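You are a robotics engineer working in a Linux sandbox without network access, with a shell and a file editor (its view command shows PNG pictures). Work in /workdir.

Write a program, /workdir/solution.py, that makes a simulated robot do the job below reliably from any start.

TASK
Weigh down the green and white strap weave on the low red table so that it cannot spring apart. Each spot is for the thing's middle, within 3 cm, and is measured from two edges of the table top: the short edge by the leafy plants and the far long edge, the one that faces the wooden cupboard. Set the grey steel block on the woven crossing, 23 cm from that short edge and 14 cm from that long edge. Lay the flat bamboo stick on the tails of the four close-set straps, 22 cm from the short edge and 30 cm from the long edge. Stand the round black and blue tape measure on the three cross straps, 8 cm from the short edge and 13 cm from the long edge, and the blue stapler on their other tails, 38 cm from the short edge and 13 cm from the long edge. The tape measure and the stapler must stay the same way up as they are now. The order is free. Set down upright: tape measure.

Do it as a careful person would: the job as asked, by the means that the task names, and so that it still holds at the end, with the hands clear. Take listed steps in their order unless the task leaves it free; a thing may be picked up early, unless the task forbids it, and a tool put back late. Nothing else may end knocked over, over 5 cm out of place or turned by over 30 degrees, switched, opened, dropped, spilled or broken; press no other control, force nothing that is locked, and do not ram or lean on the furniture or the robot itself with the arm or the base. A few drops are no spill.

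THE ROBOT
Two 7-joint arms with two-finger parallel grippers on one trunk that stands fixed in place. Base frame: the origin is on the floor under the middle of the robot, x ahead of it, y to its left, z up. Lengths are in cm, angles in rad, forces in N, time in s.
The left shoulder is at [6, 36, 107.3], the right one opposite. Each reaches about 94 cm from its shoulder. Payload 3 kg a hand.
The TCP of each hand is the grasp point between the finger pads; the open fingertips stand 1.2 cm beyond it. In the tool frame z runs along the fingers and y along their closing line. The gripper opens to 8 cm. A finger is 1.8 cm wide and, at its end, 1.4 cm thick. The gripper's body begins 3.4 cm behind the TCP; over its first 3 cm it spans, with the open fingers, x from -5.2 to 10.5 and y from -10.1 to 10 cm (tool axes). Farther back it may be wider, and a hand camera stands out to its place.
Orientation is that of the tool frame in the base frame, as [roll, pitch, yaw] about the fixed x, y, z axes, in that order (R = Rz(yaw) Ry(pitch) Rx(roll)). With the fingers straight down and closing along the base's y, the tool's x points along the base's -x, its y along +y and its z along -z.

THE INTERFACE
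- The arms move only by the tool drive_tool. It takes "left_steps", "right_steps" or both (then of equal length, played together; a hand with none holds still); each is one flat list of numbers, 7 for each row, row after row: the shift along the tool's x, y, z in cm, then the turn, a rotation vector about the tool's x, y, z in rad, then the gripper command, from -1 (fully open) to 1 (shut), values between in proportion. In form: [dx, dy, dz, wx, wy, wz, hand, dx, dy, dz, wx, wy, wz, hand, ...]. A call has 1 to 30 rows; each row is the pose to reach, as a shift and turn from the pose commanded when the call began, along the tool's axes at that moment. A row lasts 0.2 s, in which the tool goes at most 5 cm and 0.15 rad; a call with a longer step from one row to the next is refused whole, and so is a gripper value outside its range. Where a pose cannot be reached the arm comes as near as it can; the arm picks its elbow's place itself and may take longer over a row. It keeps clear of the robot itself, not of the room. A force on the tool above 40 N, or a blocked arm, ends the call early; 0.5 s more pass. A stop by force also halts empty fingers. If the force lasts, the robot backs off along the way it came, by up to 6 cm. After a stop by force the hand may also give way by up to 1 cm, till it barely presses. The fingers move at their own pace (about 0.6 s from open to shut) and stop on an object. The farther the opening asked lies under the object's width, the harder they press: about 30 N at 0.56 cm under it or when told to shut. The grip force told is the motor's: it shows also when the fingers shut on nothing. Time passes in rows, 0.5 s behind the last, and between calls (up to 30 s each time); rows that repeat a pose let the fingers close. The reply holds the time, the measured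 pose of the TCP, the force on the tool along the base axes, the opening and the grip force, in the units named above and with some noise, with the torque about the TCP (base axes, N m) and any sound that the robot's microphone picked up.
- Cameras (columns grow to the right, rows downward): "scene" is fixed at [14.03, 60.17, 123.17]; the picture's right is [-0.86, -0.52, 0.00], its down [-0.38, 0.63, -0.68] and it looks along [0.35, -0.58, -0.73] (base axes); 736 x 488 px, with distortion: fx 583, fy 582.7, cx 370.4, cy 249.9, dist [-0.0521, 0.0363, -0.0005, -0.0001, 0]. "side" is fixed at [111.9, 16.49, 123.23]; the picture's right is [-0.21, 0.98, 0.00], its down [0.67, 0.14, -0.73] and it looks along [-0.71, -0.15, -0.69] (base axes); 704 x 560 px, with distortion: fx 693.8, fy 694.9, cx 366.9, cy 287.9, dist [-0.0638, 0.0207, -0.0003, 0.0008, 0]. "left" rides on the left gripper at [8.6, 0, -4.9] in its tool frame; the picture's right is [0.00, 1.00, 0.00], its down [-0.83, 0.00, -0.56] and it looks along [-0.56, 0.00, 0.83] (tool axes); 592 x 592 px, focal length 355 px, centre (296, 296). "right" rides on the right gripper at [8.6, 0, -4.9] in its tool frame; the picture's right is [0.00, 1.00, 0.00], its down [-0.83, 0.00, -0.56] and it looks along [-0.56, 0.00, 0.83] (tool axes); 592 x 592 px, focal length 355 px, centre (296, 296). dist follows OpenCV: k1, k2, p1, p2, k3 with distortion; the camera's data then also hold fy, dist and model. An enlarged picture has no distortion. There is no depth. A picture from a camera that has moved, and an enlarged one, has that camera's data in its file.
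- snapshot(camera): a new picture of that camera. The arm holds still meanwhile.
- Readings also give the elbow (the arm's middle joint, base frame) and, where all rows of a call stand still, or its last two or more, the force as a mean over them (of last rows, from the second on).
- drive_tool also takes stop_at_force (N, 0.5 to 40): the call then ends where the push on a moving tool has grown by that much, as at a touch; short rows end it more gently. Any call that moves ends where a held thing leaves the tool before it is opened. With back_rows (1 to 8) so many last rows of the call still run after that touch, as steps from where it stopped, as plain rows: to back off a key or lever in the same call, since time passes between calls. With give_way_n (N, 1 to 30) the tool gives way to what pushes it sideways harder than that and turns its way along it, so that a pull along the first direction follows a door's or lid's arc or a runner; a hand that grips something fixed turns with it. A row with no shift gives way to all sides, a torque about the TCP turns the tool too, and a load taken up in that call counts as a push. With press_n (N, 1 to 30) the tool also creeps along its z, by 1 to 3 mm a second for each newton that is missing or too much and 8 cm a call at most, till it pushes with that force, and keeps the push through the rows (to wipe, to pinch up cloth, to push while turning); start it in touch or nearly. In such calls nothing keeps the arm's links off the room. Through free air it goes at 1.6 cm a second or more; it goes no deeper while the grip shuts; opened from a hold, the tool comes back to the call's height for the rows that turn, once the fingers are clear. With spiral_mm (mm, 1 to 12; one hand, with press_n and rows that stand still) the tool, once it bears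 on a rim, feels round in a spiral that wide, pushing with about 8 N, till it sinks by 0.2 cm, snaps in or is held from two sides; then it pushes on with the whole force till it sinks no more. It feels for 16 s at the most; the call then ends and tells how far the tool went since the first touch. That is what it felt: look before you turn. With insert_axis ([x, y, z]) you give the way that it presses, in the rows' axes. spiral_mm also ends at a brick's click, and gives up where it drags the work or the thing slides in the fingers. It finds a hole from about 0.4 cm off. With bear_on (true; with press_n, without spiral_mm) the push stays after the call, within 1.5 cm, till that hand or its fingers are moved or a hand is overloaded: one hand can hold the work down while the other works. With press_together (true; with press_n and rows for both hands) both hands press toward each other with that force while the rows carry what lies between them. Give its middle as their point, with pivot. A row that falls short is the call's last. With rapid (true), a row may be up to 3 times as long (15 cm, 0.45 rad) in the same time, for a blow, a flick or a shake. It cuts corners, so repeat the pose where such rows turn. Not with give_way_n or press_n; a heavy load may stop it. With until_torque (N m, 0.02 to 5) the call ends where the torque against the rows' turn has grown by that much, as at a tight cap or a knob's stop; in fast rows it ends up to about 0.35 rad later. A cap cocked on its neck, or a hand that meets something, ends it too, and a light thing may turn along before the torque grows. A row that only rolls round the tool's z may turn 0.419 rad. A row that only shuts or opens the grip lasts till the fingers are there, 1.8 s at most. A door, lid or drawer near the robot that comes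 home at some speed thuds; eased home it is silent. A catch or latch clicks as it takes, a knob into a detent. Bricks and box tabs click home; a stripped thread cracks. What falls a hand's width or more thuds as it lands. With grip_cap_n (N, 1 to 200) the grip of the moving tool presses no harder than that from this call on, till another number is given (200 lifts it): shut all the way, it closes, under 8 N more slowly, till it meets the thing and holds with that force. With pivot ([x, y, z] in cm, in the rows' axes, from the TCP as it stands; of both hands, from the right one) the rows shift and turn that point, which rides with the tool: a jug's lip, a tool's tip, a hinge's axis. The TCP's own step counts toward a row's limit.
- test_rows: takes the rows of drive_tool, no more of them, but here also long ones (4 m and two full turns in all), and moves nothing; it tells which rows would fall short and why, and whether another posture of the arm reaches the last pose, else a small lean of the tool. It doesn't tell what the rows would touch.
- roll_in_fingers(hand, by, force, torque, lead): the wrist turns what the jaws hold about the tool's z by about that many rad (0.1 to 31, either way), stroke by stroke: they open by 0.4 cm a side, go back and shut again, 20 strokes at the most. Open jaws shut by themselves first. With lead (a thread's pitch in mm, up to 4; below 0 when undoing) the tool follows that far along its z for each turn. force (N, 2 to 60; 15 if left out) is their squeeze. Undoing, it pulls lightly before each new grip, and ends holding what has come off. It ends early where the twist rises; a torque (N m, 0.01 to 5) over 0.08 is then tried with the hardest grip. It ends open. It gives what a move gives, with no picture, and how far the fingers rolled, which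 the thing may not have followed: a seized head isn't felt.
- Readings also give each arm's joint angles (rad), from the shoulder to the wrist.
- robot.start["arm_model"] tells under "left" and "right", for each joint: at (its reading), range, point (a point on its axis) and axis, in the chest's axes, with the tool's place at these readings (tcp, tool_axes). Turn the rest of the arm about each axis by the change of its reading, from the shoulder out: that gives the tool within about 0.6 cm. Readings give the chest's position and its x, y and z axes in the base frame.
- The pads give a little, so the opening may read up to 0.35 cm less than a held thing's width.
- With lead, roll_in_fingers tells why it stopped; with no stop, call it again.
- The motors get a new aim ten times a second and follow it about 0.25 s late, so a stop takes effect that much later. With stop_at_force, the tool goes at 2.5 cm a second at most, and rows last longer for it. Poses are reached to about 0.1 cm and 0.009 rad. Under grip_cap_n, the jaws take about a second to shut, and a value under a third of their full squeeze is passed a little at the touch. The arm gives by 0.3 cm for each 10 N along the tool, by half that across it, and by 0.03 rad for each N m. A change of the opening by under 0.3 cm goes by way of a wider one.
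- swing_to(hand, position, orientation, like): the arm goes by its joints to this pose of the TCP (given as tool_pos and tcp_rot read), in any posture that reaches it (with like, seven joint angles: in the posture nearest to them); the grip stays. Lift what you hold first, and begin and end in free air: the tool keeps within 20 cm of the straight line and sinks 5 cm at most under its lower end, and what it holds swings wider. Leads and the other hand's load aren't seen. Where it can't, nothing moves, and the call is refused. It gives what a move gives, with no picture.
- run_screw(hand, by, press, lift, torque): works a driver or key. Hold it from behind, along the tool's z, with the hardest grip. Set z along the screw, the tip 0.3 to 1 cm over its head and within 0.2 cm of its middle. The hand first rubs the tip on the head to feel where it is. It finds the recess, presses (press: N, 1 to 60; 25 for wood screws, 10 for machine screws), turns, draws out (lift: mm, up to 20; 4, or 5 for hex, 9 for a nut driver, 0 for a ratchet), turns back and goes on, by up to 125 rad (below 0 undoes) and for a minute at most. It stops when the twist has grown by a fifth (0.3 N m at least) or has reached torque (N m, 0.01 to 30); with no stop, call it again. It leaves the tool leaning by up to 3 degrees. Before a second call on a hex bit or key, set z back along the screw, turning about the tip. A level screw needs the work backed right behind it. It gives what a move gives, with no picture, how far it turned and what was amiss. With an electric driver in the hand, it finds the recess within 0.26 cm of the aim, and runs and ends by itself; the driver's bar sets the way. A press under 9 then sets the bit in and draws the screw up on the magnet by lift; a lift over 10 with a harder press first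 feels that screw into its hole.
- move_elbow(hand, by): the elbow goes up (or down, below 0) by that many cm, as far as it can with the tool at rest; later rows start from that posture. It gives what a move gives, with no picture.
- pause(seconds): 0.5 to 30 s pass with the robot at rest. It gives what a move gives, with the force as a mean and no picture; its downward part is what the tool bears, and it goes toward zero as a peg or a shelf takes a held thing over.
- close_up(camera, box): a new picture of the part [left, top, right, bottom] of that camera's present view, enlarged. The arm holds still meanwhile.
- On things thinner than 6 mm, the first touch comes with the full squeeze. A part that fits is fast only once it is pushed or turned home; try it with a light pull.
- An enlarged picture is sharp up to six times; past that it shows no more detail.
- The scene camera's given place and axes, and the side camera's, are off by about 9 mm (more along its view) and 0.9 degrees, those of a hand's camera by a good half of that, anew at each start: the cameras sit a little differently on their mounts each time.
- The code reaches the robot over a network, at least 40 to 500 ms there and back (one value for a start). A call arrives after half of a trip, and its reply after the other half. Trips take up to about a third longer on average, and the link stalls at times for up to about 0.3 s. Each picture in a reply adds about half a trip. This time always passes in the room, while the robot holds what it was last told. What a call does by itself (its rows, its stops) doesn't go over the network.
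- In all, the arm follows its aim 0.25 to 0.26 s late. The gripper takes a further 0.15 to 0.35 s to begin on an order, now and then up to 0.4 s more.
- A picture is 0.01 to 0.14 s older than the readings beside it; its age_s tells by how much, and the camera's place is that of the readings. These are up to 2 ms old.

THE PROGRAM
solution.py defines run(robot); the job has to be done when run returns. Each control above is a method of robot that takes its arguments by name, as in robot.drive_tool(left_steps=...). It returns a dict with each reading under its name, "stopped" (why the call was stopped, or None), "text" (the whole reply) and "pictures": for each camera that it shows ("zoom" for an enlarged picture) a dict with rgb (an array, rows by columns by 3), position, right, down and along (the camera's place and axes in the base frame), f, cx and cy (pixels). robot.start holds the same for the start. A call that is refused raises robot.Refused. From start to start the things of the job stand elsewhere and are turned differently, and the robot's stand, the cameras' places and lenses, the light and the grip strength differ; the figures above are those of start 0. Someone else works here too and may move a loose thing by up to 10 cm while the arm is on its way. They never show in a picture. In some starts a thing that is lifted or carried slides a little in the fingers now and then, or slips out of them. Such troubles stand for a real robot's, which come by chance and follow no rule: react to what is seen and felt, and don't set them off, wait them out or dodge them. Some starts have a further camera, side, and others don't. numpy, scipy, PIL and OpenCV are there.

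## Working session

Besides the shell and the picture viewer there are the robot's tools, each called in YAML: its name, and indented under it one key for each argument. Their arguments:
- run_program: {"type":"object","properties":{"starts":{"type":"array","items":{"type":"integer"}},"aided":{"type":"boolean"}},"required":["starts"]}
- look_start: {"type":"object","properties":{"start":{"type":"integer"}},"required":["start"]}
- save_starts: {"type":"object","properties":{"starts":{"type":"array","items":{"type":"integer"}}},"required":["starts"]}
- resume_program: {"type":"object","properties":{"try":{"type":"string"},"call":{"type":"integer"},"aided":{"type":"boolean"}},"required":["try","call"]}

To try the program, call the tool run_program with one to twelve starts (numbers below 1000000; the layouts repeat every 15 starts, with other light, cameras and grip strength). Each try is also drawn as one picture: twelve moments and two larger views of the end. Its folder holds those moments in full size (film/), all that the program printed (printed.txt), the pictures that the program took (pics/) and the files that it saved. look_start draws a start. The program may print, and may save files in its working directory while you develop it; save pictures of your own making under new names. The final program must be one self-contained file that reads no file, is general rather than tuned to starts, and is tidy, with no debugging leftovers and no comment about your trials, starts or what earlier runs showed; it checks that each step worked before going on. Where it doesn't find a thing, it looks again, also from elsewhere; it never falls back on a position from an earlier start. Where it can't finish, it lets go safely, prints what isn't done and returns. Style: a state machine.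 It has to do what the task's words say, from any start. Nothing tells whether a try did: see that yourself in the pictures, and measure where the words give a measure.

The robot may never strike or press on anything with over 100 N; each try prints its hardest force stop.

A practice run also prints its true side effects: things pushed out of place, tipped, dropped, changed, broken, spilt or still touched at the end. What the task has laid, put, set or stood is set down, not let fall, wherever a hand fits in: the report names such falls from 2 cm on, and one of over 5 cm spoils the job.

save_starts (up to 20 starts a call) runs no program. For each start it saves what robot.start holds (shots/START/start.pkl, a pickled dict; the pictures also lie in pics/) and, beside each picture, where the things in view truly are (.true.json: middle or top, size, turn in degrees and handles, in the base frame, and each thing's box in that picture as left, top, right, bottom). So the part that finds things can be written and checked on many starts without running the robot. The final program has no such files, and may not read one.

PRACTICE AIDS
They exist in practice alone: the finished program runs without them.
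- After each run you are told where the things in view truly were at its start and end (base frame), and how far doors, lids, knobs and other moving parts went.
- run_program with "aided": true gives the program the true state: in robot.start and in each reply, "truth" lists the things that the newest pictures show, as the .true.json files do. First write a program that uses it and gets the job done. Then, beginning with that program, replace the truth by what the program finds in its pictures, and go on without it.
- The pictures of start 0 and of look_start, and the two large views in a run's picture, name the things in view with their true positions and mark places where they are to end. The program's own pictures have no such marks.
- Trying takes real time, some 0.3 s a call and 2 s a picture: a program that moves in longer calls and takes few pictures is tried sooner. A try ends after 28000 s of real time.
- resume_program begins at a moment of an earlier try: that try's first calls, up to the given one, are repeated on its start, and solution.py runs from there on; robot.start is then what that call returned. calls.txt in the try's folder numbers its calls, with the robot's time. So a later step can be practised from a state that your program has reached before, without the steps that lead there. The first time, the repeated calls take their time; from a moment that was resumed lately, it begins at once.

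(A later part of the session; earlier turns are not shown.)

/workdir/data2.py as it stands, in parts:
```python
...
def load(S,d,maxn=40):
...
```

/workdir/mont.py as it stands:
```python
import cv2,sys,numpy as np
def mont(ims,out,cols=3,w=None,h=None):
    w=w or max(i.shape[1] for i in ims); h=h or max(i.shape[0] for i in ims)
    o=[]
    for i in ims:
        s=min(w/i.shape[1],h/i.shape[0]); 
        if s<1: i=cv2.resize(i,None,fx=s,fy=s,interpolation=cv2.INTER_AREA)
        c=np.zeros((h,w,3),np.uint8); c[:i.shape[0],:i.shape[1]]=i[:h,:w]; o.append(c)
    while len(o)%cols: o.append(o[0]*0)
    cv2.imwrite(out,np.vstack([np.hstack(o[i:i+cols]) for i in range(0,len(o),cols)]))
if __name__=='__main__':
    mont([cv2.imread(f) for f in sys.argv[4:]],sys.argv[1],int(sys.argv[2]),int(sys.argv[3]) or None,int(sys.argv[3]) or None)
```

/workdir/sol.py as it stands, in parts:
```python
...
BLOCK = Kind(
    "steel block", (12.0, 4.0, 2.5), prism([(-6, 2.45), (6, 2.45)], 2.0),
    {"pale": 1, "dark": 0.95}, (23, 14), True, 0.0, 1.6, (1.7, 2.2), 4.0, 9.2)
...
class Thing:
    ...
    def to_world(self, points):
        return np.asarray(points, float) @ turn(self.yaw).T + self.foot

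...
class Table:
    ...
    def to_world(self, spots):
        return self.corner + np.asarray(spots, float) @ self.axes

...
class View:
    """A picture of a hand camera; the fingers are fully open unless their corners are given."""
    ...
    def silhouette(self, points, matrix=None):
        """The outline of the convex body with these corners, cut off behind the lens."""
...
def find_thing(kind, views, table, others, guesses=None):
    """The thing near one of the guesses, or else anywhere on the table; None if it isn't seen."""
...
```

run_program:
  starts: [42,51,52,53,54,55,56,57,58,59,60,61]
  aided: true

```text
start 42: the program ran to its end; ended at 398 s after 220 calls; force stops 0; side effects: none; picture: runs/013_start42/film.png
truly, at the start (base frame, cm): steel weight middle [68.4, 2.2, 53.2], turned 90.0 degrees; red table top top [50.0, -5.0, 52.0], turned 88.0 degrees; bamboo packing stick middle [30.2, -28.7, 52.4], turned 90.0 degrees; tape measure middle [46.6, 11.0, 55.3], turned 90.0 degrees; stapler middle [31.5, 10.3, 53.6], turned 90.0 degrees; spare strap on the red table middle [44.5, 4.7, 52.1]; far cross strap on the red table middle [56.8, -18.8, 52.2]; low table middle [50.0, -5.0, 26.0], turned 88.0 degrees; first long strap on the red table middle [57.6, -16.9, 52.1]; fourth long strap on the red table middle [56.1, -11.5, 52.1]; middle cross strap on the red table middle [59.8, -15.7, 52.1]; stapler arm middle [31.5, 10.5, 56.1], turned to -0.0 degrees (shut 0.0, open 9.0); second long strap on the red table middle [53.7, -15.8, 52.1]; near cross strap on the red table middle [63.0, -12.9, 52.3]; third long strap on the red table middle [59.2, -13.3, 52.6]
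truly, at the end (base frame, cm): steel weight middle [57.5, -13.2, 53.4], turned 89.0 degrees; red table top top [50.0, -5.0, 52.0], turned 88.0 degrees; bamboo packing stick middle [41.5, -13.9, 52.4], turned 88.0 degrees; tape measure middle [57.9, -28.5, 55.4], turned -2.0 degrees; stapler middle [58.9, 1.6, 53.7], turned -2.0 degrees; stapler arm middle [59.0, 1.6, 56.2], turned to -0.0 degrees (shut 0.0, open 9.0); far cross strap on the red table middle [56.8, -18.8, 52.1]; second long strap on the red table middle [53.7, -15.8, 52.1]; spare strap on the red table middle [44.7, 4.1, 52.1]; first long strap on the red table middle [57.7, -17.1, 52.0]; middle cross strap on the red table middle [59.8, -15.7, 52.1]; third long strap on the red table middle [59.3, -13.4, 52.4]; fourth long strap on the red table middle [56.2, -11.5, 52.0]; near cross strap on the red table middle [63.0, -12.9, 52.3]; low table middle [50.0, -5.0, 26.0], turned 88.0 degrees
truly, parts that move: stapler arm turns from 0 (shut) to 9 (open) degrees: -0 at the start, -0 to 0.1 on the way, -0 at the end
The stapler slipped out of the fingers.
The stapler has slid in the fingers; setting it down to take it afresh.
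The stapler slipped out of the fingers.
Done: the tape measure is 0.3 cm from its spot.
Done: the steel block is 0.5 cm from its spot.
Done: the stapler is 0.3 cm from its spot.
Done: the bamboo stick is 0.2 cm from its spot.

start 51: the program ran to its end; ended at 327 s after 182 calls; force stops 0; side effects: none; picture: runs/013_start51/film.png
truly, at the start (base frame, cm): steel weight middle [57.1, 15.8, 53.3], turned 90.0 degrees; red table top top [55.0, 0.0, 52.0], turned 88.0 degrees; bamboo packing stick middle [56.3, -22.4, 52.3], turned 90.0 degrees; tape measure middle [45.8, -0.3, 55.3], turned 90.0 degrees; stapler middle [50.6, 14.0, 53.6], turned 90.0 degrees; stapler arm middle [50.6, 14.2, 56.2], turned to -0.0 degrees (shut 0.0, open 9.0); spare strap on the red table middle [49.5, 9.7, 52.1]; far cross strap on the red table middle [61.8, -13.8, 52.2]; second long strap on the red table middle [58.7, -10.8, 52.1]; first long strap on the red table middle [62.6, -11.9, 52.1]; middle cross strap on the red table middle [64.8, -10.7, 52.1]; third long strap on the red table middle [64.2, -8.3, 52.6]; fourth long strap on the red table middle [61.1, -6.5, 52.1]; near cross strap on the red table middle [68.0, -7.9, 52.3]; low table middle [55.0, 0.0, 26.0], turned 88.0 degrees
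truly, at the end (base frame, cm): steel weight middle [62.5, -8.6, 53.4], turned 88.0 degrees; red table top top [55.0, 0.0, 52.0], turned 88.0 degrees; bamboo packing stick middle [46.3, -8.8, 52.5], turned 89.0 degrees; tape measure middle [62.9, -23.5, 55.4], turned 178.0 degrees; stapler middle [64.0, 6.2, 53.7], turned 178.0 degrees; far cross strap on the red table middle [61.8, -13.8, 52.1]; stapler arm middle [63.8, 6.2, 56.2], turned to -0.0 degrees (shut 0.0, open 9.0); second long strap on the red table middle [58.7, -10.8, 52.1]; spare strap on the red table middle [49.5, 9.7, 52.1]; first long strap on the red table middle [62.6, -11.9, 52.0]; middle cross strap on the red table middle [64.8, -10.7, 52.1]; third long strap on the red table middle [64.2, -8.3, 52.4]; fourth long strap on the red table middle [61.1, -6.5, 52.0]; near cross strap on the red table middle [68.0, -7.9, 52.3]; low table middle [55.0, 0.0, 26.0], turned 88.0 degrees
truly, parts that move: stapler arm turns from 0 (shut) to 9 (open) degrees: -0 at the start, -0 to -0 on the way, -0 at the end
Done: the tape measure is 0.1 cm from its spot.
Done: the steel block is 0.1 cm from its spot.
Done: the stapler is 0.1 cm from its spot.
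Done: the bamboo stick is 0.3 cm from its spot.

start 52: the program ran to its end; ended at 196 s after 134 calls; force stops 1, the hardest at 40 N; side effects: none; picture: runs/013_start52/film.png
truly, at the start (base frame, cm): steel weight middle [48.3, 25.8, 53.2], turned 90.0 degrees; red table top top [45.0, 0.0, 52.0], turned 88.0 degrees; bamboo packing stick middle [45.5, -21.5, 52.4], turned 91.0 degrees; tape measure middle [31.6, 3.1, 55.4], turned 90.0 degrees; stapler middle [39.7, 15.6, 53.6], turned 90.0 degrees; far cross strap on the red table middle [51.8, -13.8, 52.2]; first long strap on the red table middle [52.6, -12.0, 52.1]; middle cross strap on the red table middle [54.8, -10.7, 52.1]; third long strap on the red table middle [54.2, -8.4, 52.6]; near cross strap on the red table middle [57.9, -7.9, 52.3]; second long strap on the red table middle [48.6, -10.9, 52.1]; stapler arm middle [39.7, 15.8, 56.1], turned to -0.0 degrees (shut 0.0, open 9.0); fourth long strap on the red table middle [51.1, -6.6, 52.1]; spare strap on the red table middle [39.5, 9.7, 52.1]; low table middle [45.0, 0.0, 26.0], turned 88.0 degrees
truly, at the end (base frame, cm): steel weight middle [52.6, -8.3, 53.4], turned 88.0 degrees; red table top top [45.0, 0.0, 52.0], turned 88.0 degrees; bamboo packing stick middle [36.4, -8.8, 52.5], turned 88.0 degrees; tape measure middle [53.1, -23.7, 55.4], turned -2.0 degrees; stapler middle [54.0, 6.3, 53.7], turned -4.0 degrees; far cross strap on the red table middle [51.7, -13.8, 52.1]; second long strap on the red table middle [48.6, -10.9, 52.1]; stapler arm middle [54.1, 6.3, 56.2], turned to -0.0 degrees (shut 0.0, open 9.0); spare strap on the red table middle [39.5, 9.7, 52.1]; first long strap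 on the red table middle [52.5, -12.0, 52.0]; middle cross strap on the red table middle [54.7, -10.7, 52.1]; third long strap on the red table middle [54.1, -8.4, 52.4]; fourth long strap on the red table middle [51.0, -6.6, 52.0]; near cross strap on the red table middle [57.9, -7.9, 52.3]; low table middle [45.0, 0.0, 26.0], turned 88.0 degrees
truly, parts that move: stapler arm turns from 0 (shut) to 9 (open) degrees: -0 at the start, -0 to -0 on the way, -0 at the end
Done: the tape measure is 0.2 cm from its spot.
Done: the steel block is 0.3 cm from its spot.
Done: the stapler is 0.1 cm from its spot.
Done: the bamboo stick is 0.3 cm from its spot.

start 53: the program ran to its end; ended at 290 s after 161 calls; force stops 0; side effects: none; picture: runs/013_start53/film.png
truly, at the start (base frame, cm): steel weight middle [38.3, 22.8, 53.2], turned 90.0 degrees; red table top top [55.0, -5.0, 52.0], turned 88.0 degrees; bamboo packing stick middle [44.8, -26.2, 52.4], turned 90.0 degrees; tape measure middle [48.0, 3.6, 55.4], turned 90.0 degrees; stapler middle [43.0, 6.6, 53.6], turned 90.0 degrees; far cross strap on the red table middle [61.8, -18.8, 52.2]; stapler arm middle [43.0, 6.8, 56.2], turned to -0.0 degrees (shut 0.0, open 9.0); second long strap on the red table middle [58.7, -15.8, 52.1]; spare strap on the red table middle [49.5, 4.7, 52.1]; first long strap on the red table middle [62.6, -16.9, 52.1]; middle cross strap on the red table middle [64.8, -15.7, 52.1]; third long strap on the red table middle [64.2, -13.3, 52.6]; fourth long strap on the red table middle [61.1, -11.5, 52.1]; near cross strap on the red table middle [68.0, -12.9, 52.3]; low table middle [55.0, -5.0, 26.0], turned 88.0 degrees
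truly, at the end (base frame, cm): steel weight middle [61.9, -13.5, 53.4], turned 88.0 degrees; red table top top [55.0, -5.0, 52.0], turned 88.0 degrees; bamboo packing stick middle [45.8, -13.8, 52.5], turned 88.0 degrees; tape measure middle [62.4, -28.4, 55.4], turned -2.0 degrees; stapler middle [63.4, 1.4, 53.7], turned 178.0 degrees; stapler arm middle [63.3, 1.4, 56.2], turned to -0.0 degrees (shut 0.0, open 9.0); far cross strap on the red table middle [62.0, -18.7, 52.1]; second long strap on the red table middle [58.8, -15.8, 52.1]; spare strap on the red table middle [49.5, 4.7, 52.1]; first long strap on the red table middle [62.7, -16.9, 52.0]; middle cross strap on the red table middle [64.9, -15.6, 52.1]; third long strap on the red table middle [64.3, -13.3, 52.4]; fourth long strap on the red table middle [61.2, -11.5, 52.0]; near cross strap on the red table middle [68.0, -12.7, 52.3]; low table middle [55.0, -5.0, 26.0], turned 88.0 degrees
truly, parts that move: stapler arm turns from 0 (shut) to 9 (open) degrees: -0 at the start, -0 to -0 on the way, -0 at the end
Done: the tape measure is 0.3 cm from its spot.
Done: the steel block is 0.2 cm from its spot.
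Done: the stapler is 0.1 cm from its spot.
Done: the bamboo stick is 0.3 cm from its spot.

start 54: the program ran to its end; ended at 211 s after 157 calls; force stops 0; side effects: none; picture: runs/013_start54/film.png
truly, at the start (base frame, cm): steel weight middle [60.1, 20.0, 53.2], turned 90.0 degrees; red table top top [55.0, -5.0, 52.0], turned 88.0 degrees; bamboo packing stick middle [36.8, -29.2, 52.3], turned 90.0 degrees; tape measure middle [45.7, 0.9, 55.4], turned 90.0 degrees; stapler middle [37.4, -1.3, 53.7], turned 90.0 degrees; spare strap on the red table middle [49.5, 4.7, 52.1]; stapler arm middle [37.4, -1.2, 56.2], turned to -0.0 degrees (shut 0.0, open 9.0); low table middle [55.0, -5.0, 26.0], turned 88.0 degrees; fourth long strap on the red table middle [61.1, -11.6, 52.1]; far cross strap on the red table middle [61.8, -18.8, 52.2]; third long strap on the red table middle [64.2, -13.4, 52.6]; first long strap on the red table middle [62.6, -17.0, 52.1]; second long strap on the red table middle [58.7, -15.8, 52.1]; near cross strap on the red table middle [68.0, -12.9, 52.3]; middle cross strap on the red table middle [64.8, -15.7, 52.1]
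truly, at the end (base frame, cm): steel weight middle [62.6, -13.5, 53.4], turned 89.0 degrees; red table top top [55.0, -5.0, 52.0], turned 88.0 degrees; bamboo packing stick middle [46.5, -14.2, 52.5], turned 88.0 degrees; tape measure middle [62.9, -28.4, 55.4], turned -2.0 degrees; stapler middle [64.1, 1.4, 53.7], turned 178.0 degrees; stapler arm middle [63.9, 1.4, 56.2], turned to -0.0 degrees (shut 0.0, open 9.0); far cross strap on the red table middle [61.8, -18.8, 52.1]; second long strap on the red table middle [58.7, -15.8, 52.1]; spare strap on the red table middle [49.5, 4.7, 52.1]; first long strap on the red table middle [62.6, -17.0, 52.0]; middle cross strap on the red table middle [64.8, -15.7, 52.1]; third long strap on the red table middle [64.2, -13.4, 52.4]; fourth long strap on the red table middle [61.1, -11.6, 52.0]; near cross strap on the red table middle [68.0, -12.9, 52.3]; low table middle [55.0, -5.0, 26.0], turned 88.0 degrees
truly, parts that move: stapler arm turns from 0 (shut) to 9 (open) degrees: -0 at the start, -0 to -0 on the way, -0 at the end
Done: the tape measure is 0.3 cm from its spot.
Done: the steel block is 0.2 cm from its spot.
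Done: the stapler is 0.1 cm from its spot.
Done: the bamboo stick is 0.3 cm from its spot.

start 55: the program ran to its end; ended at 229 s after 129 calls; force stops 0; side effects: none; picture: runs/013_start55/film.png
truly, at the start (base frame, cm): steel weight middle [69.2, 29.1, 53.3], turned 90.0 degrees; red table top top [50.0, 5.0, 52.0], turned 88.0 degrees; bamboo packing stick middle [35.1, -12.8, 52.5], turned 90.0 degrees; tape measure middle [41.3, 5.2, 55.3], turned 90.0 degrees; stapler middle [34.1, 10.1, 53.7], turned 90.0 degrees; spare strap on the red table middle [44.5, 14.7, 52.1]; far cross strap on the red table middle [56.8, -8.8, 52.2]; middle cross strap on the red table middle [59.8, -5.7, 52.1]; first long strap on the red table middle [57.6, -7.0, 52.1]; near cross strap on the red table middle [63.0, -2.9, 52.3]; third long strap on the red table middle [59.2, -3.4, 52.6]; second long strap on the red table middle [53.7, -5.8, 52.1]; fourth long strap on the red table middle [56.1, -1.6, 52.1]; low table middle [50.0, 5.0, 26.0], turned 88.0 degrees; stapler arm middle [34.1, 10.3, 56.2], turned to -0.0 degrees (shut 0.0, open 9.0)
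truly, at the end (base frame, cm): steel weight middle [57.3, -4.0, 53.4], turned 89.0 degrees; red table top top [50.0, 5.0, 52.0], turned 88.0 degrees; bamboo packing stick middle [41.3, -4.6, 52.5], turned 88.0 degrees; tape measure middle [57.9, -18.8, 55.4], turned -1.0 degrees; stapler middle [58.6, 11.3, 53.7], turned 179.0 degrees; stapler arm middle [58.4, 11.3, 56.2], turned to -0.0 degrees (shut 0.0, open 9.0); far cross strap on the red table middle [56.8, -8.8, 52.1]; spare strap on the red table middle [44.5, 14.7, 52.1]; second long strap on the red table middle [53.7, -5.9, 52.1]; first long strap on the red table middle [57.6, -7.0, 52.0]; middle cross strap on the red table middle [59.8, -5.7, 52.1]; third long strap on the red table middle [59.2, -3.4, 52.4]; fourth long strap on the red table middle [56.1, -1.6, 52.0]; near cross strap on the red table middle [63.0, -2.9, 52.3]; low table middle [50.0, 5.0, 26.0], turned 88.0 degrees
truly, parts that move: stapler arm turns from 0 (shut) to 9 (open) degrees: -0 at the start, -0 to -0 on the way, -0 at the end
Done: the tape measure is 0.1 cm from its spot.
Done: the steel block is 0.2 cm from its spot.
Done: the stapler is 0.2 cm from its spot.
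Done: the bamboo stick is 0.2 cm from its spot.

start 56: the program ran to its end; ended at 183 s after 132 calls; force stops 0; side effects: none; picture: runs/013_start56/film.png
truly, at the start (base frame, cm): steel weight middle [35.8, 24.1, 53.2], turned 90.0 degrees; red table top top [55.0, 0.0, 52.0], turned 88.0 degrees; bamboo packing stick middle [36.8, -18.1, 52.4], turned 90.0 degrees; tape measure middle [50.1, 1.7, 55.3], turned 90.0 degrees; stapler middle [42.0, 23.0, 53.6], turned 90.0 degrees; stapler arm middle [42.0, 23.2, 56.1], turned to -0.0 degrees (shut 0.0, open 9.0); spare strap on the red table middle [49.5, 9.7, 52.1]; second long strap on the red table middle [58.7, -10.8, 52.1]; far cross strap on the red table middle [61.8, -13.8, 52.2]; first long strap on the red table middle [62.6, -11.9, 52.1]; middle cross strap on the red table middle [64.8, -10.7, 52.1]; third long strap on the red table middle [64.2, -8.3, 52.6]; fourth long strap on the red table middle [61.1, -6.5, 52.1]; near cross strap on the red table middle [68.0, -7.9, 52.3]; low table middle [55.0, 0.0, 26.0], turned 88.0 degrees
truly, at the end (base frame, cm): steel weight middle [62.6, -8.9, 53.4], turned 87.0 degrees; red table top top [55.0, 0.0, 52.0], turned 88.0 degrees; bamboo packing stick middle [46.3, -9.3, 52.5], turned 88.0 degrees; tape measure middle [63.1, -23.8, 55.4], turned -2.0 degrees; stapler middle [64.2, 6.2, 53.7], turned 178.0 degrees; far cross strap on the red table middle [61.8, -13.8, 52.1]; second long strap on the red table middle [58.7, -10.8, 52.1]; stapler arm middle [64.0, 6.2, 56.2], turned to -0.0 degrees (shut 0.0, open 9.0); first long strap on the red table middle [62.6, -11.9, 52.0]; spare strap on the red table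 middle [49.5, 9.7, 52.1]; middle cross strap on the red table middle [64.8, -10.7, 52.1]; third long strap on the red table middle [64.2, -8.3, 52.4]; fourth long strap on the red table middle [61.1, -6.5, 52.0]; near cross strap on the red table middle [68.0, -7.9, 52.3]; low table middle [55.0, 0.0, 26.0], turned 88.0 degrees
truly, parts that move: stapler arm turns from 0 (shut) to 9 (open) degrees: -0 at the start, -0 to 0.1 on the way, -0 at the end
Done: the tape measure is 0.2 cm from its spot.
Done: the steel block is 0.1 cm from its spot.
Done: the stapler is 0.3 cm from its spot.
Done: the bamboo stick is 0.2 cm from its spot.

start 57: the program ran to its end; ended at 367 s after 247 calls; force stops 0; side effects: none; picture: runs/013_start57/film.png
truly, at the start (base frame, cm): steel weight middle [68.4, 2.2, 53.2], turned 90.0 degrees; red table top top [50.0, -5.0, 52.0], turned 88.0 degrees; bamboo packing stick middle [30.2, -28.7, 52.4], turned 90.0 degrees; tape measure middle [46.6, 11.0, 55.3], turned 90.0 degrees; stapler middle [31.5, 10.3, 53.6], turned 90.0 degrees; second long strap on the red table middle [53.7, -15.8, 52.1]; far cross strap on the red table middle [56.8, -18.8, 52.2]; first long strap on the red table middle [57.6, -17.0, 52.1]; spare strap on the red table middle [44.5, 4.7, 52.1]; middle cross strap on the red table middle [59.8, -15.7, 52.1]; fourth long strap on the red table middle [56.1, -11.6, 52.1]; third long strap on the red table middle [59.2, -13.4, 52.6]; near cross strap on the red table middle [63.0, -12.9, 52.3]; low table middle [50.0, -5.0, 26.0], turned 88.0 degrees; stapler arm middle [31.5, 10.4, 56.1], turned to -0.0 degrees (shut 0.0, open 9.0)
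truly, at the end (base frame, cm): steel weight middle [57.4, -13.4, 53.4], turned 88.0 degrees; red table top top [50.0, -5.0, 52.0], turned 88.0 degrees; bamboo packing stick middle [41.4, -14.3, 52.4], turned 90.0 degrees; tape measure middle [58.2, -28.6, 55.4], turned -1.0 degrees; stapler middle [58.8, 1.4, 53.7], turned -1.0 degrees; stapler arm middle [58.9, 1.4, 56.2], turned to -0.0 degrees (shut 0.0, open 9.0); far cross strap on the red table middle [56.9, -18.8, 52.1]; second long strap on the red table middle [53.7, -15.8, 52.1]; spare strap on the red table middle [44.5, 4.7, 52.1]; first long strap on the red table middle [57.7, -17.0, 52.0]; middle cross strap on the red table middle [59.8, -15.7, 52.1]; third long strap on the red table middle [59.3, -13.4, 52.4]; fourth long strap on the red table middle [56.2, -11.6, 52.0]; near cross strap on the red table middle [63.0, -12.9, 52.3]; low table middle [50.0, -5.0, 26.0], turned 88.0 degrees
truly, parts that move: stapler arm turns from 0 (shut) to 9 (open) degrees: -0 at the start, -0 to -0 on the way, -0 at the end
The steel block has slid in the fingers; setting it down to take it afresh.
The steel block has slid in the fingers; setting it down to take it afresh.
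The steel block has slid in the fingers; setting it down to take it afresh.
The fingers met something on the way down to the steel block.
Done: the tape measure is 0.2 cm from its spot.
Done: the steel block is 0.2 cm from its spot.
Done: the stapler is 0.2 cm from its spot.
Done: the bamboo stick is 0.1 cm from its spot.

start 58: the program ran to its end; ended at 194 s after 131 calls; force stops 0; side effects: none; picture: runs/013_start58/film.png
truly, at the start (base frame, cm): steel weight middle [53.1, 25.6, 53.2], turned 90.0 degrees; red table top top [55.0, 5.0, 52.0], turned 88.0 degrees; bamboo packing stick middle [44.9, -19.2, 52.3], turned 90.0 degrees; tape measure middle [51.5, 9.4, 55.3], turned 90.0 degrees; stapler middle [41.8, 27.2, 53.6], turned 90.0 degrees; far cross strap on the red table middle [61.8, -8.8, 52.2]; first long strap on the red table middle [62.6, -6.9, 52.1]; second long strap on the red table middle [58.7, -5.8, 52.1]; stapler arm middle [41.8, 27.4, 56.1], turned to -0.0 degrees (shut 0.0, open 9.0); middle cross strap on the red table middle [64.8, -5.7, 52.1]; third long strap on the red table middle [64.2, -3.3, 52.6]; fourth long strap on the red table middle [61.1, -1.5, 52.1]; near cross strap on the red table middle [68.0, -2.9, 52.3]; spare strap on the red table middle [49.5, 14.7, 52.1]; low table middle [55.0, 5.0, 26.0], turned 88.0 degrees
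truly, at the end (base frame, cm): steel weight middle [62.5, -3.7, 53.4], turned 88.0 degrees; red table top top [55.0, 5.0, 52.0], turned 88.0 degrees; bamboo packing stick middle [46.5, -4.1, 52.5], turned 90.0 degrees; tape measure middle [62.8, -18.6, 55.4], turned -1.0 degrees; stapler middle [63.9, 11.4, 53.7], turned 178.0 degrees; far cross strap on the red table middle [61.8, -8.8, 52.1]; second long strap on the red table middle [58.7, -5.8, 52.1]; stapler arm middle [63.8, 11.4, 56.2], turned to -0.0 degrees (shut 0.0, open 9.0); first long strap on the red table middle [62.6, -6.9, 52.0]; spare strap on the red table middle [49.5, 14.7, 52.1]; middle cross strap on the red table middle [64.8, -5.7, 52.1]; third long strap on the red table middle [64.2, -3.3, 52.4]; fourth long strap on the red table middle [61.1, -1.5, 52.0]; near cross strap on the red table middle [68.0, -2.9, 52.3]; low table middle [55.0, 5.0, 26.0], turned 88.0 degrees
truly, parts that move: stapler arm turns from 0 (shut) to 9 (open) degrees: -0 at the start, -0 to -0 on the way, -0 at the end
Done: the tape measure is 0.1 cm from its spot.
Done: the steel block is 0.1 cm from its spot.
Done: the stapler is 0.1 cm from its spot.
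Done: the bamboo stick is 0.1 cm from its spot.

start 59: the program ran to its end; ended at 199 s after 129 calls; force stops 0; side effects: none; picture: runs/013_start59/film.png
truly, at the start (base frame, cm): steel weight middle [68.4, 5.4, 53.2], turned 90.0 degrees; red table top top [50.0, 0.0, 52.0], turned 88.0 degrees; bamboo packing stick middle [32.7, -20.6, 52.4], turned 90.0 degrees; tape measure middle [48.5, 13.5, 55.4], turned 90.0 degrees; stapler middle [34.6, 15.4, 53.6], turned 90.0 degrees; far cross strap on the red table middle [56.8, -13.8, 52.2]; first long strap on the red table middle [57.6, -11.9, 52.1]; second long strap on the red table middle [53.7, -10.8, 52.1]; spare strap on the red table middle [44.5, 9.7, 52.1]; middle cross strap on the red table middle [59.8, -10.7, 52.1]; third long strap on the red table middle [59.2, -8.3, 52.6]; fourth long strap on the red table middle [56.1, -6.5, 52.1]; near cross strap on the red table middle [63.0, -7.9, 52.3]; stapler arm middle [34.6, 15.6, 56.1], turned to -0.0 degrees (shut 0.0, open 9.0); low table middle [50.0, 0.0, 26.0], turned 88.0 degrees
truly, at the end (base frame, cm): steel weight middle [57.0, -8.8, 53.4], turned 88.0 degrees; red table top top [50.0, 0.0, 52.0], turned 88.0 degrees; bamboo packing stick middle [41.1, -9.3, 52.5], turned 89.0 degrees; tape measure middle [58.0, -23.7, 55.4], turned -2.0 degrees; stapler middle [58.3, 6.4, 53.7], turned -2.0 degrees; far cross strap on the red table middle [56.8, -13.8, 52.1]; stapler arm middle [58.4, 6.4, 56.2], turned to -0.0 degrees (shut 0.0, open 9.0); second long strap on the red table middle [53.7, -10.8, 52.1]; first long strap on the red table middle [57.6, -11.9, 52.0]; spare strap on the red table middle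 [44.4, 9.7, 52.1]; middle cross strap on the red table middle [59.8, -10.7, 52.1]; third long strap on the red table middle [59.2, -8.4, 52.4]; fourth long strap on the red table middle [56.1, -6.5, 52.0]; near cross strap on the red table middle [63.0, -7.9, 52.3]; low table middle [50.0, 0.0, 26.0], turned 88.0 degrees
truly, parts that move: stapler arm turns from 0 (shut) to 9 (open) degrees: -0 at the start, -0 to 0.1 on the way, -0 at the end
Done: the tape measure is 0.5 cm from its spot.
Done: the steel block is 0.2 cm from its spot.
Done: the stapler is 0.2 cm from its spot.
Done: the bamboo stick is 0.2 cm from its spot.

start 60: the program ran to its end; ended at 188 s after 127 calls; force stops 0; side effects: none; picture: runs/013_start60/film.png
truly, at the start (base frame, cm): steel weight middle [59.6, 31.8, 53.2], turned 90.0 degrees; red table top top [55.0, 5.0, 52.0], turned 88.0 degrees; bamboo packing stick middle [34.3, -17.5, 52.4], turned 90.0 degrees; tape measure middle [48.5, 11.3, 55.4], turned 90.0 degrees; stapler middle [37.7, 28.0, 53.6], turned 90.0 degrees; far cross strap on the red table middle [61.8, -8.8, 52.2]; second long strap on the red table middle [58.7, -5.8, 52.1]; first long strap on the red table middle [62.6, -7.0, 52.1]; middle cross strap on the red table middle [64.8, -5.7, 52.1]; third long strap on the red table middle [64.2, -3.4, 52.6]; fourth long strap on the red table middle [61.1, -1.6, 52.1]; near cross strap on the red table middle [68.0, -2.9, 52.3]; stapler arm middle [37.7, 28.1, 56.1], turned to -0.0 degrees (shut 0.0, open 9.0); low table middle [55.0, 5.0, 26.0], turned 88.0 degrees; spare strap on the red table middle [49.5, 14.7, 52.1]
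truly, at the end (base frame, cm): steel weight middle [62.5, -3.8, 53.4], turned 88.0 degrees; red table top top [55.0, 5.0, 52.0], turned 88.0 degrees; bamboo packing stick middle [46.5, -4.2, 52.5], turned 88.0 degrees; tape measure middle [63.0, -18.6, 55.4], turned -2.0 degrees; stapler middle [64.2, 11.3, 53.7], turned 178.0 degrees; stapler arm middle [64.0, 11.3, 56.2], turned to -0.0 degrees (shut 0.0, open 9.0); far cross strap on the red table middle [61.8, -8.8, 52.1]; second long strap on the red table middle [58.7, -5.8, 52.1]; spare strap on the red table middle [49.5, 14.7, 52.1]; first long strap on the red table middle [62.6, -7.0, 52.0]; middle cross strap on the red table middle [64.8, -5.7, 52.1]; third long strap on the red table middle [64.2, -3.4, 52.4]; fourth long strap on the red table middle [61.1, -1.6, 52.0]; near cross strap on the red table middle [68.0, -2.9, 52.3]; low table middle [55.0, 5.0, 26.0], turned 88.0 degrees
truly, parts that move: stapler arm turns from 0 (shut) to 9 (open) degrees: -0 at the start, -0 to -0 on the way, -0 at the end
Done: the tape measure is 0.3 cm from its spot.
Done: the steel block is 0.1 cm from its spot.
Done: the stapler is 0.2 cm from its spot.
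Done: the bamboo stick is 0.1 cm from its spot.

start 61: the program ran to its end; ended at 221 s after 156 calls; force stops 0; side effects: none; picture: runs/013_start61/film.png
truly, at the start (base frame, cm): steel weight middle [47.9, 8.2, 53.3], turned 90.0 degrees; red table top top [55.0, -5.0, 52.0], turned 88.0 degrees; bamboo packing stick middle [44.0, -28.0, 52.4], turned 90.0 degrees; tape measure middle [53.1, 3.6, 55.4], turned 90.0 degrees; stapler middle [38.8, 15.8, 53.6], turned 90.0 degrees; stapler arm middle [38.8, 16.0, 56.1], turned to -0.0 degrees (shut 0.0, open 9.0); far cross strap on the red table middle [61.8, -18.8, 52.2]; spare strap on the red table middle [49.5, 4.7, 52.1]; second long strap on the red table middle [58.7, -15.8, 52.1]; first long strap on the red table middle [62.6, -16.9, 52.1]; middle cross strap on the red table middle [64.8, -15.7, 52.1]; third long strap on the red table middle [64.2, -13.3, 52.6]; fourth long strap on the red table middle [61.1, -11.5, 52.1]; near cross strap on the red table middle [68.0, -12.9, 52.3]; low table middle [55.0, -5.0, 26.0], turned 88.0 degrees
truly, at the end (base frame, cm): steel weight middle [62.3, -13.4, 53.4], turned 89.0 degrees; red table top top [55.0, -5.0, 52.0], turned 88.0 degrees; bamboo packing stick middle [46.5, -14.0, 52.4], turned 89.0 degrees; tape measure middle [62.7, -28.4, 55.4], turned 1.0 degrees; stapler middle [63.7, 1.4, 53.7], turned 180.0 degrees; far cross strap on the red table middle [61.5, -18.8, 52.1]; stapler arm middle [63.5, 1.4, 56.2], turned to -0.0 degrees (shut 0.0, open 9.0); second long strap on the red table middle [58.2, -15.8, 52.1]; first long strap on the red table middle [62.2, -16.9, 52.0]; spare strap on the red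 table middle [49.3, 4.4, 52.1]; middle cross strap on the red table middle [64.4, -15.6, 52.1]; third long strap on the red table middle [63.7, -13.3, 52.4]; fourth long strap on the red table middle [60.5, -11.6, 52.0]; near cross strap on the red table middle [67.4, -12.8, 52.3]; low table middle [55.0, -5.0, 26.0], turned 88.0 degrees
truly, parts that move: stapler arm turns from 0 (shut) to 9 (open) degrees: -0 at the start, -0 to -0 on the way, -0 at the end
Done: the tape measure is 0.2 cm from its spot.
Done: the steel block is 0.1 cm from its spot.
Done: the stapler is 0.2 cm from its spot.
Done: the bamboo stick is 0.2 cm from its spot.
```

```bash
cd /workdir; python3 an.py 'runs/013*' | cut -c1-700; grep -n -B4 -A3 "above\|40 N\|overload" runs/013_start52/log.txt | cut -c1-330 | head -30; echo; grep -n "slid in\|met something\|move steel\|held\|steel block', " runs/013_start57/log.txt | cut -c1-170 | sed -n 12,75p
```

```text
runs/013_start42 saw stap 30.1%; saw stap 8.7%; 182 carry spare strap [44.7  4.1 52.1] yNone tNone {'The stapler slipped out of the fingers.': 2, 'The stapler has slid in the fingers; setting it down to take it afresh.': 1}
runs/013_start51  
runs/013_start52 126 set_down third long [54.1 -8.4 52.3] yNone tNone 
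runs/013_start53  
runs/013_start54  
runs/013_start55  
runs/013_start56  
runs/013_start57 116 carry block off [ 0.  -0.4]->[ 2.  -0.5] tilt 3; saw block 22.8%; 140 carry block off [ 0.  -0.4]->[ 2.1 -0.4] tilt 2; saw block 27.0%; 164 carry block off [ 0.  -0.4]->[ 2.2 -0.5] tilt 4; saw block 31.3%; 169 set_down block off [ 2.2 -0.5]->[ 2.2 -0.6] tilt 4 {'The steel block has slid in the fingers; setting it down to take it afresh.': 3, 'The fingers met something on the way down to the steel block.': 1}
runs/013_start58  
runs/013_start59  
runs/013_start60  
runs/013_start61 59 set_down second long [ 58.2 -15.8  52.1] yNone tNone; 59 set_down fourth long [ 60.5 -11.6  52.1] yNone tNone; 59 set_down far cross s [ 61.4 -18.8  52.2] yNone tNone; 59 set_down first long [ 62.2 -16.9  52.1] yNone tNone; 59 set_down third long [ 63.7 -13.3  52.4] yNone tNone; 59 set_down middle cros [ 64.4 -15.6  52.1] yNone tNone; 59 set_down near cross [ 67.4 -12.8  52.3] yNone tNone; 104 grasp spare strap [49.3  4.4 52.1] yNone tNone 
117-59 drive_tool l n=1 p=[36.67, -3.24, 57.29] F=[-0.3, 0.1, 0.5] gap=2.07 gf=32.8 T=[0.02, -0.02, -0.01] t=92.1   
118-60 drive_tool l n=1 p=[36.67, -3.1, 57.54] F=[-0.1, 0.8, -0.5] gap=2.07 gf=32.1 T=[0.02, 0.01, -0.01] t=92.9   
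119-61 drive_tool l n=10 p=[36.63, -2.99, 54.69] F=[0.0, 0.7, -1.2] gap=2.07 gf=32.6 T=[0.0, 0.02, -0.05] t=95.5 2.5   <stick (36.4, -8.8, 53.7) y87.0 t1 >
120-62 drive_tool l n=21 p=[36.57, -3.06, 53.3] F=[1.6, 0.2, 0.1] gap=2.07 gf=32.4 T=[-0.1, 0.0, 0.01] t=99.4 2.5 stopped in row 16 (left hand): the force on the tool changed by as much as was asked; the commanded pose now lies on the row's line, as far along as the tool got  <stick (36.3, -8.9, 52.4) y88.0 t0 >
121:63 drive_tool l n=2 p=[36.58, -3.07, 53.24] F=[-0.4, -0.7, 0.3] gap=2.59 gf=0.1 T=[0.02, 0.0, 0.0] t=100.6  stopped in row 2 (left hand): the force on the tool passed its limit at 40 N (the readings are from after the stop); the commanded pose is now the measured one 
122-64 drive_tool l n=2 p=[36.58, -3.07, 53.24] F=[0.2, -0.3, 0.1] gap=2.59 gf=0.1 T=[0.0, -0.03, 0.0] t=102.0   
123-65 drive_tool l n=2 p=[36.58, -3.07, 53.24] F=[-0.1, -0.2, 0.0] gap=3.85 gf=0.0 T=[0.01, -0.01, -0.03] t=103.4   
124-66 drive_tool l n=7 p=[36.62, -3.12, 60.99] F=[0.0, -0.2, 0.1] gap=3.85 gf=0.1 T=[0.0, -0.01, -0.02] t=106.2   

69:   LOG ('held', 0.1)
73:   LOG ('held', 0.0)
102:   LOG ('bare', 'steel block', 0.0, 0.0)
103:   LOG ('bare', 'steel block', -1.0, 0.97)
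120:   LOG ('held', 0.0)
124:   LOG ('held', 0.0)
128:   LOG ('held', 0.0)
144:   move steel block left Grip(along=np.float64(0.0), height=1.7, twist=3.141592653589793) [68.39  2.4  51.97] -> [ 53.4 -10.5  52. ] yaw 89 cost 0.80
151:   LOG ('steel block', ([68.4,  2.3]), (0.96), (1.91), (1.0))
156:   LOG ('bare', 'steel block', -0.94, 1.0)
157:   LOG ('bare', 'steel block', -1.0, 0.97)
160:   move steel block left Grip(along=np.float64(0.0), height=1.7, twist=3.141592653589793) [68.36  2.31 51.97] -> [ 53.4 -10.5  52. ] yaw 89 cost 0.80
172:   LOG ('held', 0.0)
176:   LOG ('held', 0.0)
180:   LOG ('held', 0.0)
193:   LOG ('steel block', ([ 53.4, -10.6]), (0.97), (1.21), (1.0))
196:   move steel block right Grip(along=np.float64(0.0), height=1.7, twist=0.0) [ 53.44 -10.62  51.97] -> [ 57.3 -13.6  52. ] yaw 89 cost 0.18
204:   LOG ('steel block', ([ 53.5, -12.3]), (0.94), (0.94), (1.0))
209:   LOG ('bare', 'steel block', -0.99, 1.0)
212:   move steel block right Grip(along=np.float64(0.0), height=1.7, twist=0.0) [ 53.44 -10.62  51.97] -> [ 57.3 -13.6  52. ] yaw 89 cost 0.18
214:   move steel block right Grip(along=np.float64(0.0), height=1.7, twist=0.0) [ 53.48 -12.27  51.97] -> [ 57.3 -13.6  52. ] yaw 89 cost 0.19
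221:   LOG ('steel block', ([ 53.4, -12.5]), (0.94), (0.88), (1.0))
226:   LOG ('bare', 'steel block', -0.97, 1.0)
227:   LOG ('bare', 'steel block', -0.75, 1.0)
230:   move steel block right Grip(along=np.float64(0.0), height=1.7, twist=0.0) [ 53.39 -12.54  51.97] -> [ 57.3 -13.6  52. ] yaw 89 cost 0.19
243:PRINT The steel block has slid in the fingers; setting it down to take it afresh.
244:   LOG ('held', 22.8)
257:   LOG ('steel block', ([ 53.3, -12.5]), (0.9), (0.89), (1.0))
260:   move steel block right Grip(along=np.float64(0.0), height=1.7, twist=0.0) [ 53.33 -12.55  51.97] -> [ 57.3 -13.6  52. ] yaw 89 cost 0.20
267:   LOG ('steel block', ([ 53.4, -12.5]), (0.93), (0.95), (1.0))
272:   LOG ('bare', 'steel block', -0.95, 1.0)
273:   LOG ('bare', 'steel block', -0.68, 1.0)
276:   move steel block right Grip(along=np.float64(0.0), height=1.7, twist=0.0) [ 53.38 -12.55  51.97] -> [ 57.3 -13.6  52. ] yaw 89 cost 0.20
289:PRINT The steel block has slid in the fingers; setting it down to take it afresh.
290:   LOG ('held', 27.0)
303:   LOG ('steel block', ([ 53.5, -12.5]), (0.89), (0.8), (1.0))
306:   move steel block right Grip(along=np.float64(0.0), height=1.7, twist=0.0) [ 53.46 -12.52  51.97] -> [ 57.3 -13.6  52. ] yaw 89 cost 0.22
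313:   LOG ('steel block', ([ 53.5, -12.5]), (0.88), (0.83), (1.0))
318:   LOG ('bare', 'steel block', -0.89, 1.0)
319:   LOG ('bare', 'steel block', -0.69, 1.0)
322:   move steel block right Grip(along=np.float64(0.0), height=1.7, twist=0.0) [ 53.53 -12.54  51.97] -> [ 57.3 -13.6  52. ] yaw 89 cost 0.22
335:PRINT The steel block has slid in the fingers; setting it down to take it afresh.
336:   LOG ('held', 31.3)
349:   LOG ('steel block', ([ 53.4, -12.6]), (0.84), (0.79), (1.0))
352:   move steel block right Grip(along=np.float64(0.0), height=1.7, twist=0.0) [ 53.44 -12.57  51.97] -> [ 57.3 -13.6  52. ] yaw 89 cost 0.24
359:   LOG ('steel block', ([ 54.5, -12.5]), (0.89), (0.62), (1.0))
364:   LOG ('bare', 'steel block', -0.8, 1.0)
365:   LOG ('bare', 'steel block', -0.69, 1.0)
368:   move steel block right Grip(along=np.float64(0.0), height=1.7, twist=0.0) [ 54.52 -12.47  51.97] -> [ 57.3 -13.6  52. ] yaw 89 cost 0.30
374:PRINT The fingers met something on the way down to the steel block.
385:   LOG ('steel block', ([ 53.2, -10.2]), (1.0), (0.73), (2.0))
386:   LOG ('steel block', ([ 53.7, -10.1]), (0.97), (0.52), (2.0))
387:   LOG ('steel block', ([ 53.2, -10.2]), (0.99), (0.73), (2.0))
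392:   move steel block right Grip(along=np.float64(0.0), height=1.7, twist=0.0) [ 53.2  -10.15  51.97] -> [ 57.3 -13.6  52. ] yaw 89 cost 0.21
400:   LOG ('steel block', ([ 53.3, -10.3]), (0.98), (1.08), (1.0))
405:   LOG ('bare', 'steel block', -0.95, 1.0)
406:   LOG ('bare', 'steel block', -0.99, 1.0)
409:   move steel block right Grip(along=np.float64(0.0), height=1.7, twist=0.0) [ 53.3  -10.35  51.97] -> [ 57.3 -13.6  52. ] yaw 89 cost 0.21
421:   LOG ('held', 0.4)
425:   LOG ('held', 0.2)
438:   LOG ('steel block', ([ 57.3, -13.5]), (0.99), (1.31), (1.0))
453:   LOG ('bare', 'steel block', 0.0, 0.0)
454:   LOG ('bare', 'steel block', -0.98, 1.0)
469:   LOG ('held', 0.0)
```

```bash
cd /workdir && python3 - <<'E'
import glob,re,numpy as np
out=[];sd=[]
for d in sorted(glob.glob('runs/01[123]*')+glob.glob('runs/00[78]*')):
    st=None;h=None;held=None
    for l in open(d+'/log.txt'):
        if l.startswith('=='): st=l.split()[1]
        m=re.search(r' h=([0-9.]+)',l)
        if m: h=float(m.group(1))
        if l.startswith('   move'): held=l.split()[1]
        if held=='bamboo' and '2.5 stopped' in l:
            z=eval(re.search(r'p=(\[[^\]]*\])',l).group(1))[2]
            (out if st=='grasp' else sd).append((z-h,z-52,h-52))
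for a in (np.array(out),np.array(sd)): print(len(a),a.mean(0).round(2),a.std(0).round(2),a.min(0).round(2),a.max(0).round(2))
E
grep -n -B3 -A2 "passed its limit" runs/008_start14/log.txt | cut -c1-250
python3 - <<'E'
import sol as S,data2,numpy as np,cv2,pickle
from mont import mont
d='runs/013_start57'; tb,first=data2.load(S,d,8); cams={c:v.camera for n,c,v,T in first}
L=open(d+'/log.txt').read().split('\n')
ns=[int(L[i-1].split()[0]) for i in range(len(L)) if 0]
sh={n:(c,r) for c,r,n in pickle.load(open(d+'/shots.pkl','rb'))}
idx=[]
for ln in (193,204,257,359):
    k=ln-1; c=[]
    while not L[k].startswith('=='):
        if ' snapshot ' in L[k]: c.append(int(L[k].split()[0]))
        k-=1
    idx.append(min(c))
ims=[]
for n in idx:
    c,r=sh[n]; v=S.View(cams[c],r['pictures'][c]); t=[t for t in r['truth'] if t['name']=='steel weight'][0]
    th=S.Thing(S.BLOCK,np.array([*t['centre'][:2],tb.height]),np.radians(t['yaw'])); f=S.find_thing(S.BLOCK,[v],tb,[],[th])
    o=v.rgb[...,::-1].copy(); cv2.polylines(o,[np.int32(v.silhouette(th.to_world(S.BLOCK.figure)))],True,(0,255,255),1)
    if f: cv2.polylines(o,[np.int32(v.silhouette(f.to_world(S.BLOCK.figure)))],True,(255,0,255),1)
    ims.append(o)
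print(idx); mont(ims,'my/a.png',4,420,420)
E
```

```text
47 [ 1.26  1.24 -0.02] [0.07 0.01 0.07] [ 1.08  1.22 -0.23] [1.46 1.27 0.14]
47 [ 1.43  1.41 -0.02] [0.09 0.05 0.07] [ 1.29  1.3  -0.23] [1.76 1.57 0.14]
152-== grasp cpu=23.2
153-74 drive_tool l n=5 p=[32.69, -20.73, 60.79] F=[0.6, 0.0, 0.0] gap=3.95 gf=0.1 T=[0.05, 0.02, -0.02] t=136.8   
154-75 drive_tool l n=14 p=[32.61, -20.62, 53.97] F=[0.3, 0.3, -0.5] gap=3.95 gf=0.0 T=[0.0, 0.0, -0.02] t=140.2 4.0  
155:76 drive_tool l n=20 p=[32.56, -20.67, 53.22] F=[0.2, 0.8, 0.5] gap=3.95 gf=0.0 T=[-0.02, 0.0, 0.01] t=143.1 2.5 stopped in row 12 (left hand): the force on the tool passed its limit at 40 N (the readings are from after the stop); the commanded p
156-77 drive_tool l n=1 p=[32.55, -20.69, 53.33] F=[-0.2, 0.2, 1.3] gap=3.95 gf=0.0 T=[0.0, -0.02, -0.04] t=143.8   
157-78 drive_tool l n=2 p=[32.55, -20.74, 53.33] F=[0.1, -0.1, -0.1] gap=3.2 gf=3.3 T=[-0.01, -0.01, -0.01] t=145.5  stopped in row 2 (left hand): the held thing left the tool; the commanded pose is now the measured one  <stick (32.4, -20.7, 52.4) y9
[97, 103, 127, 180]
```

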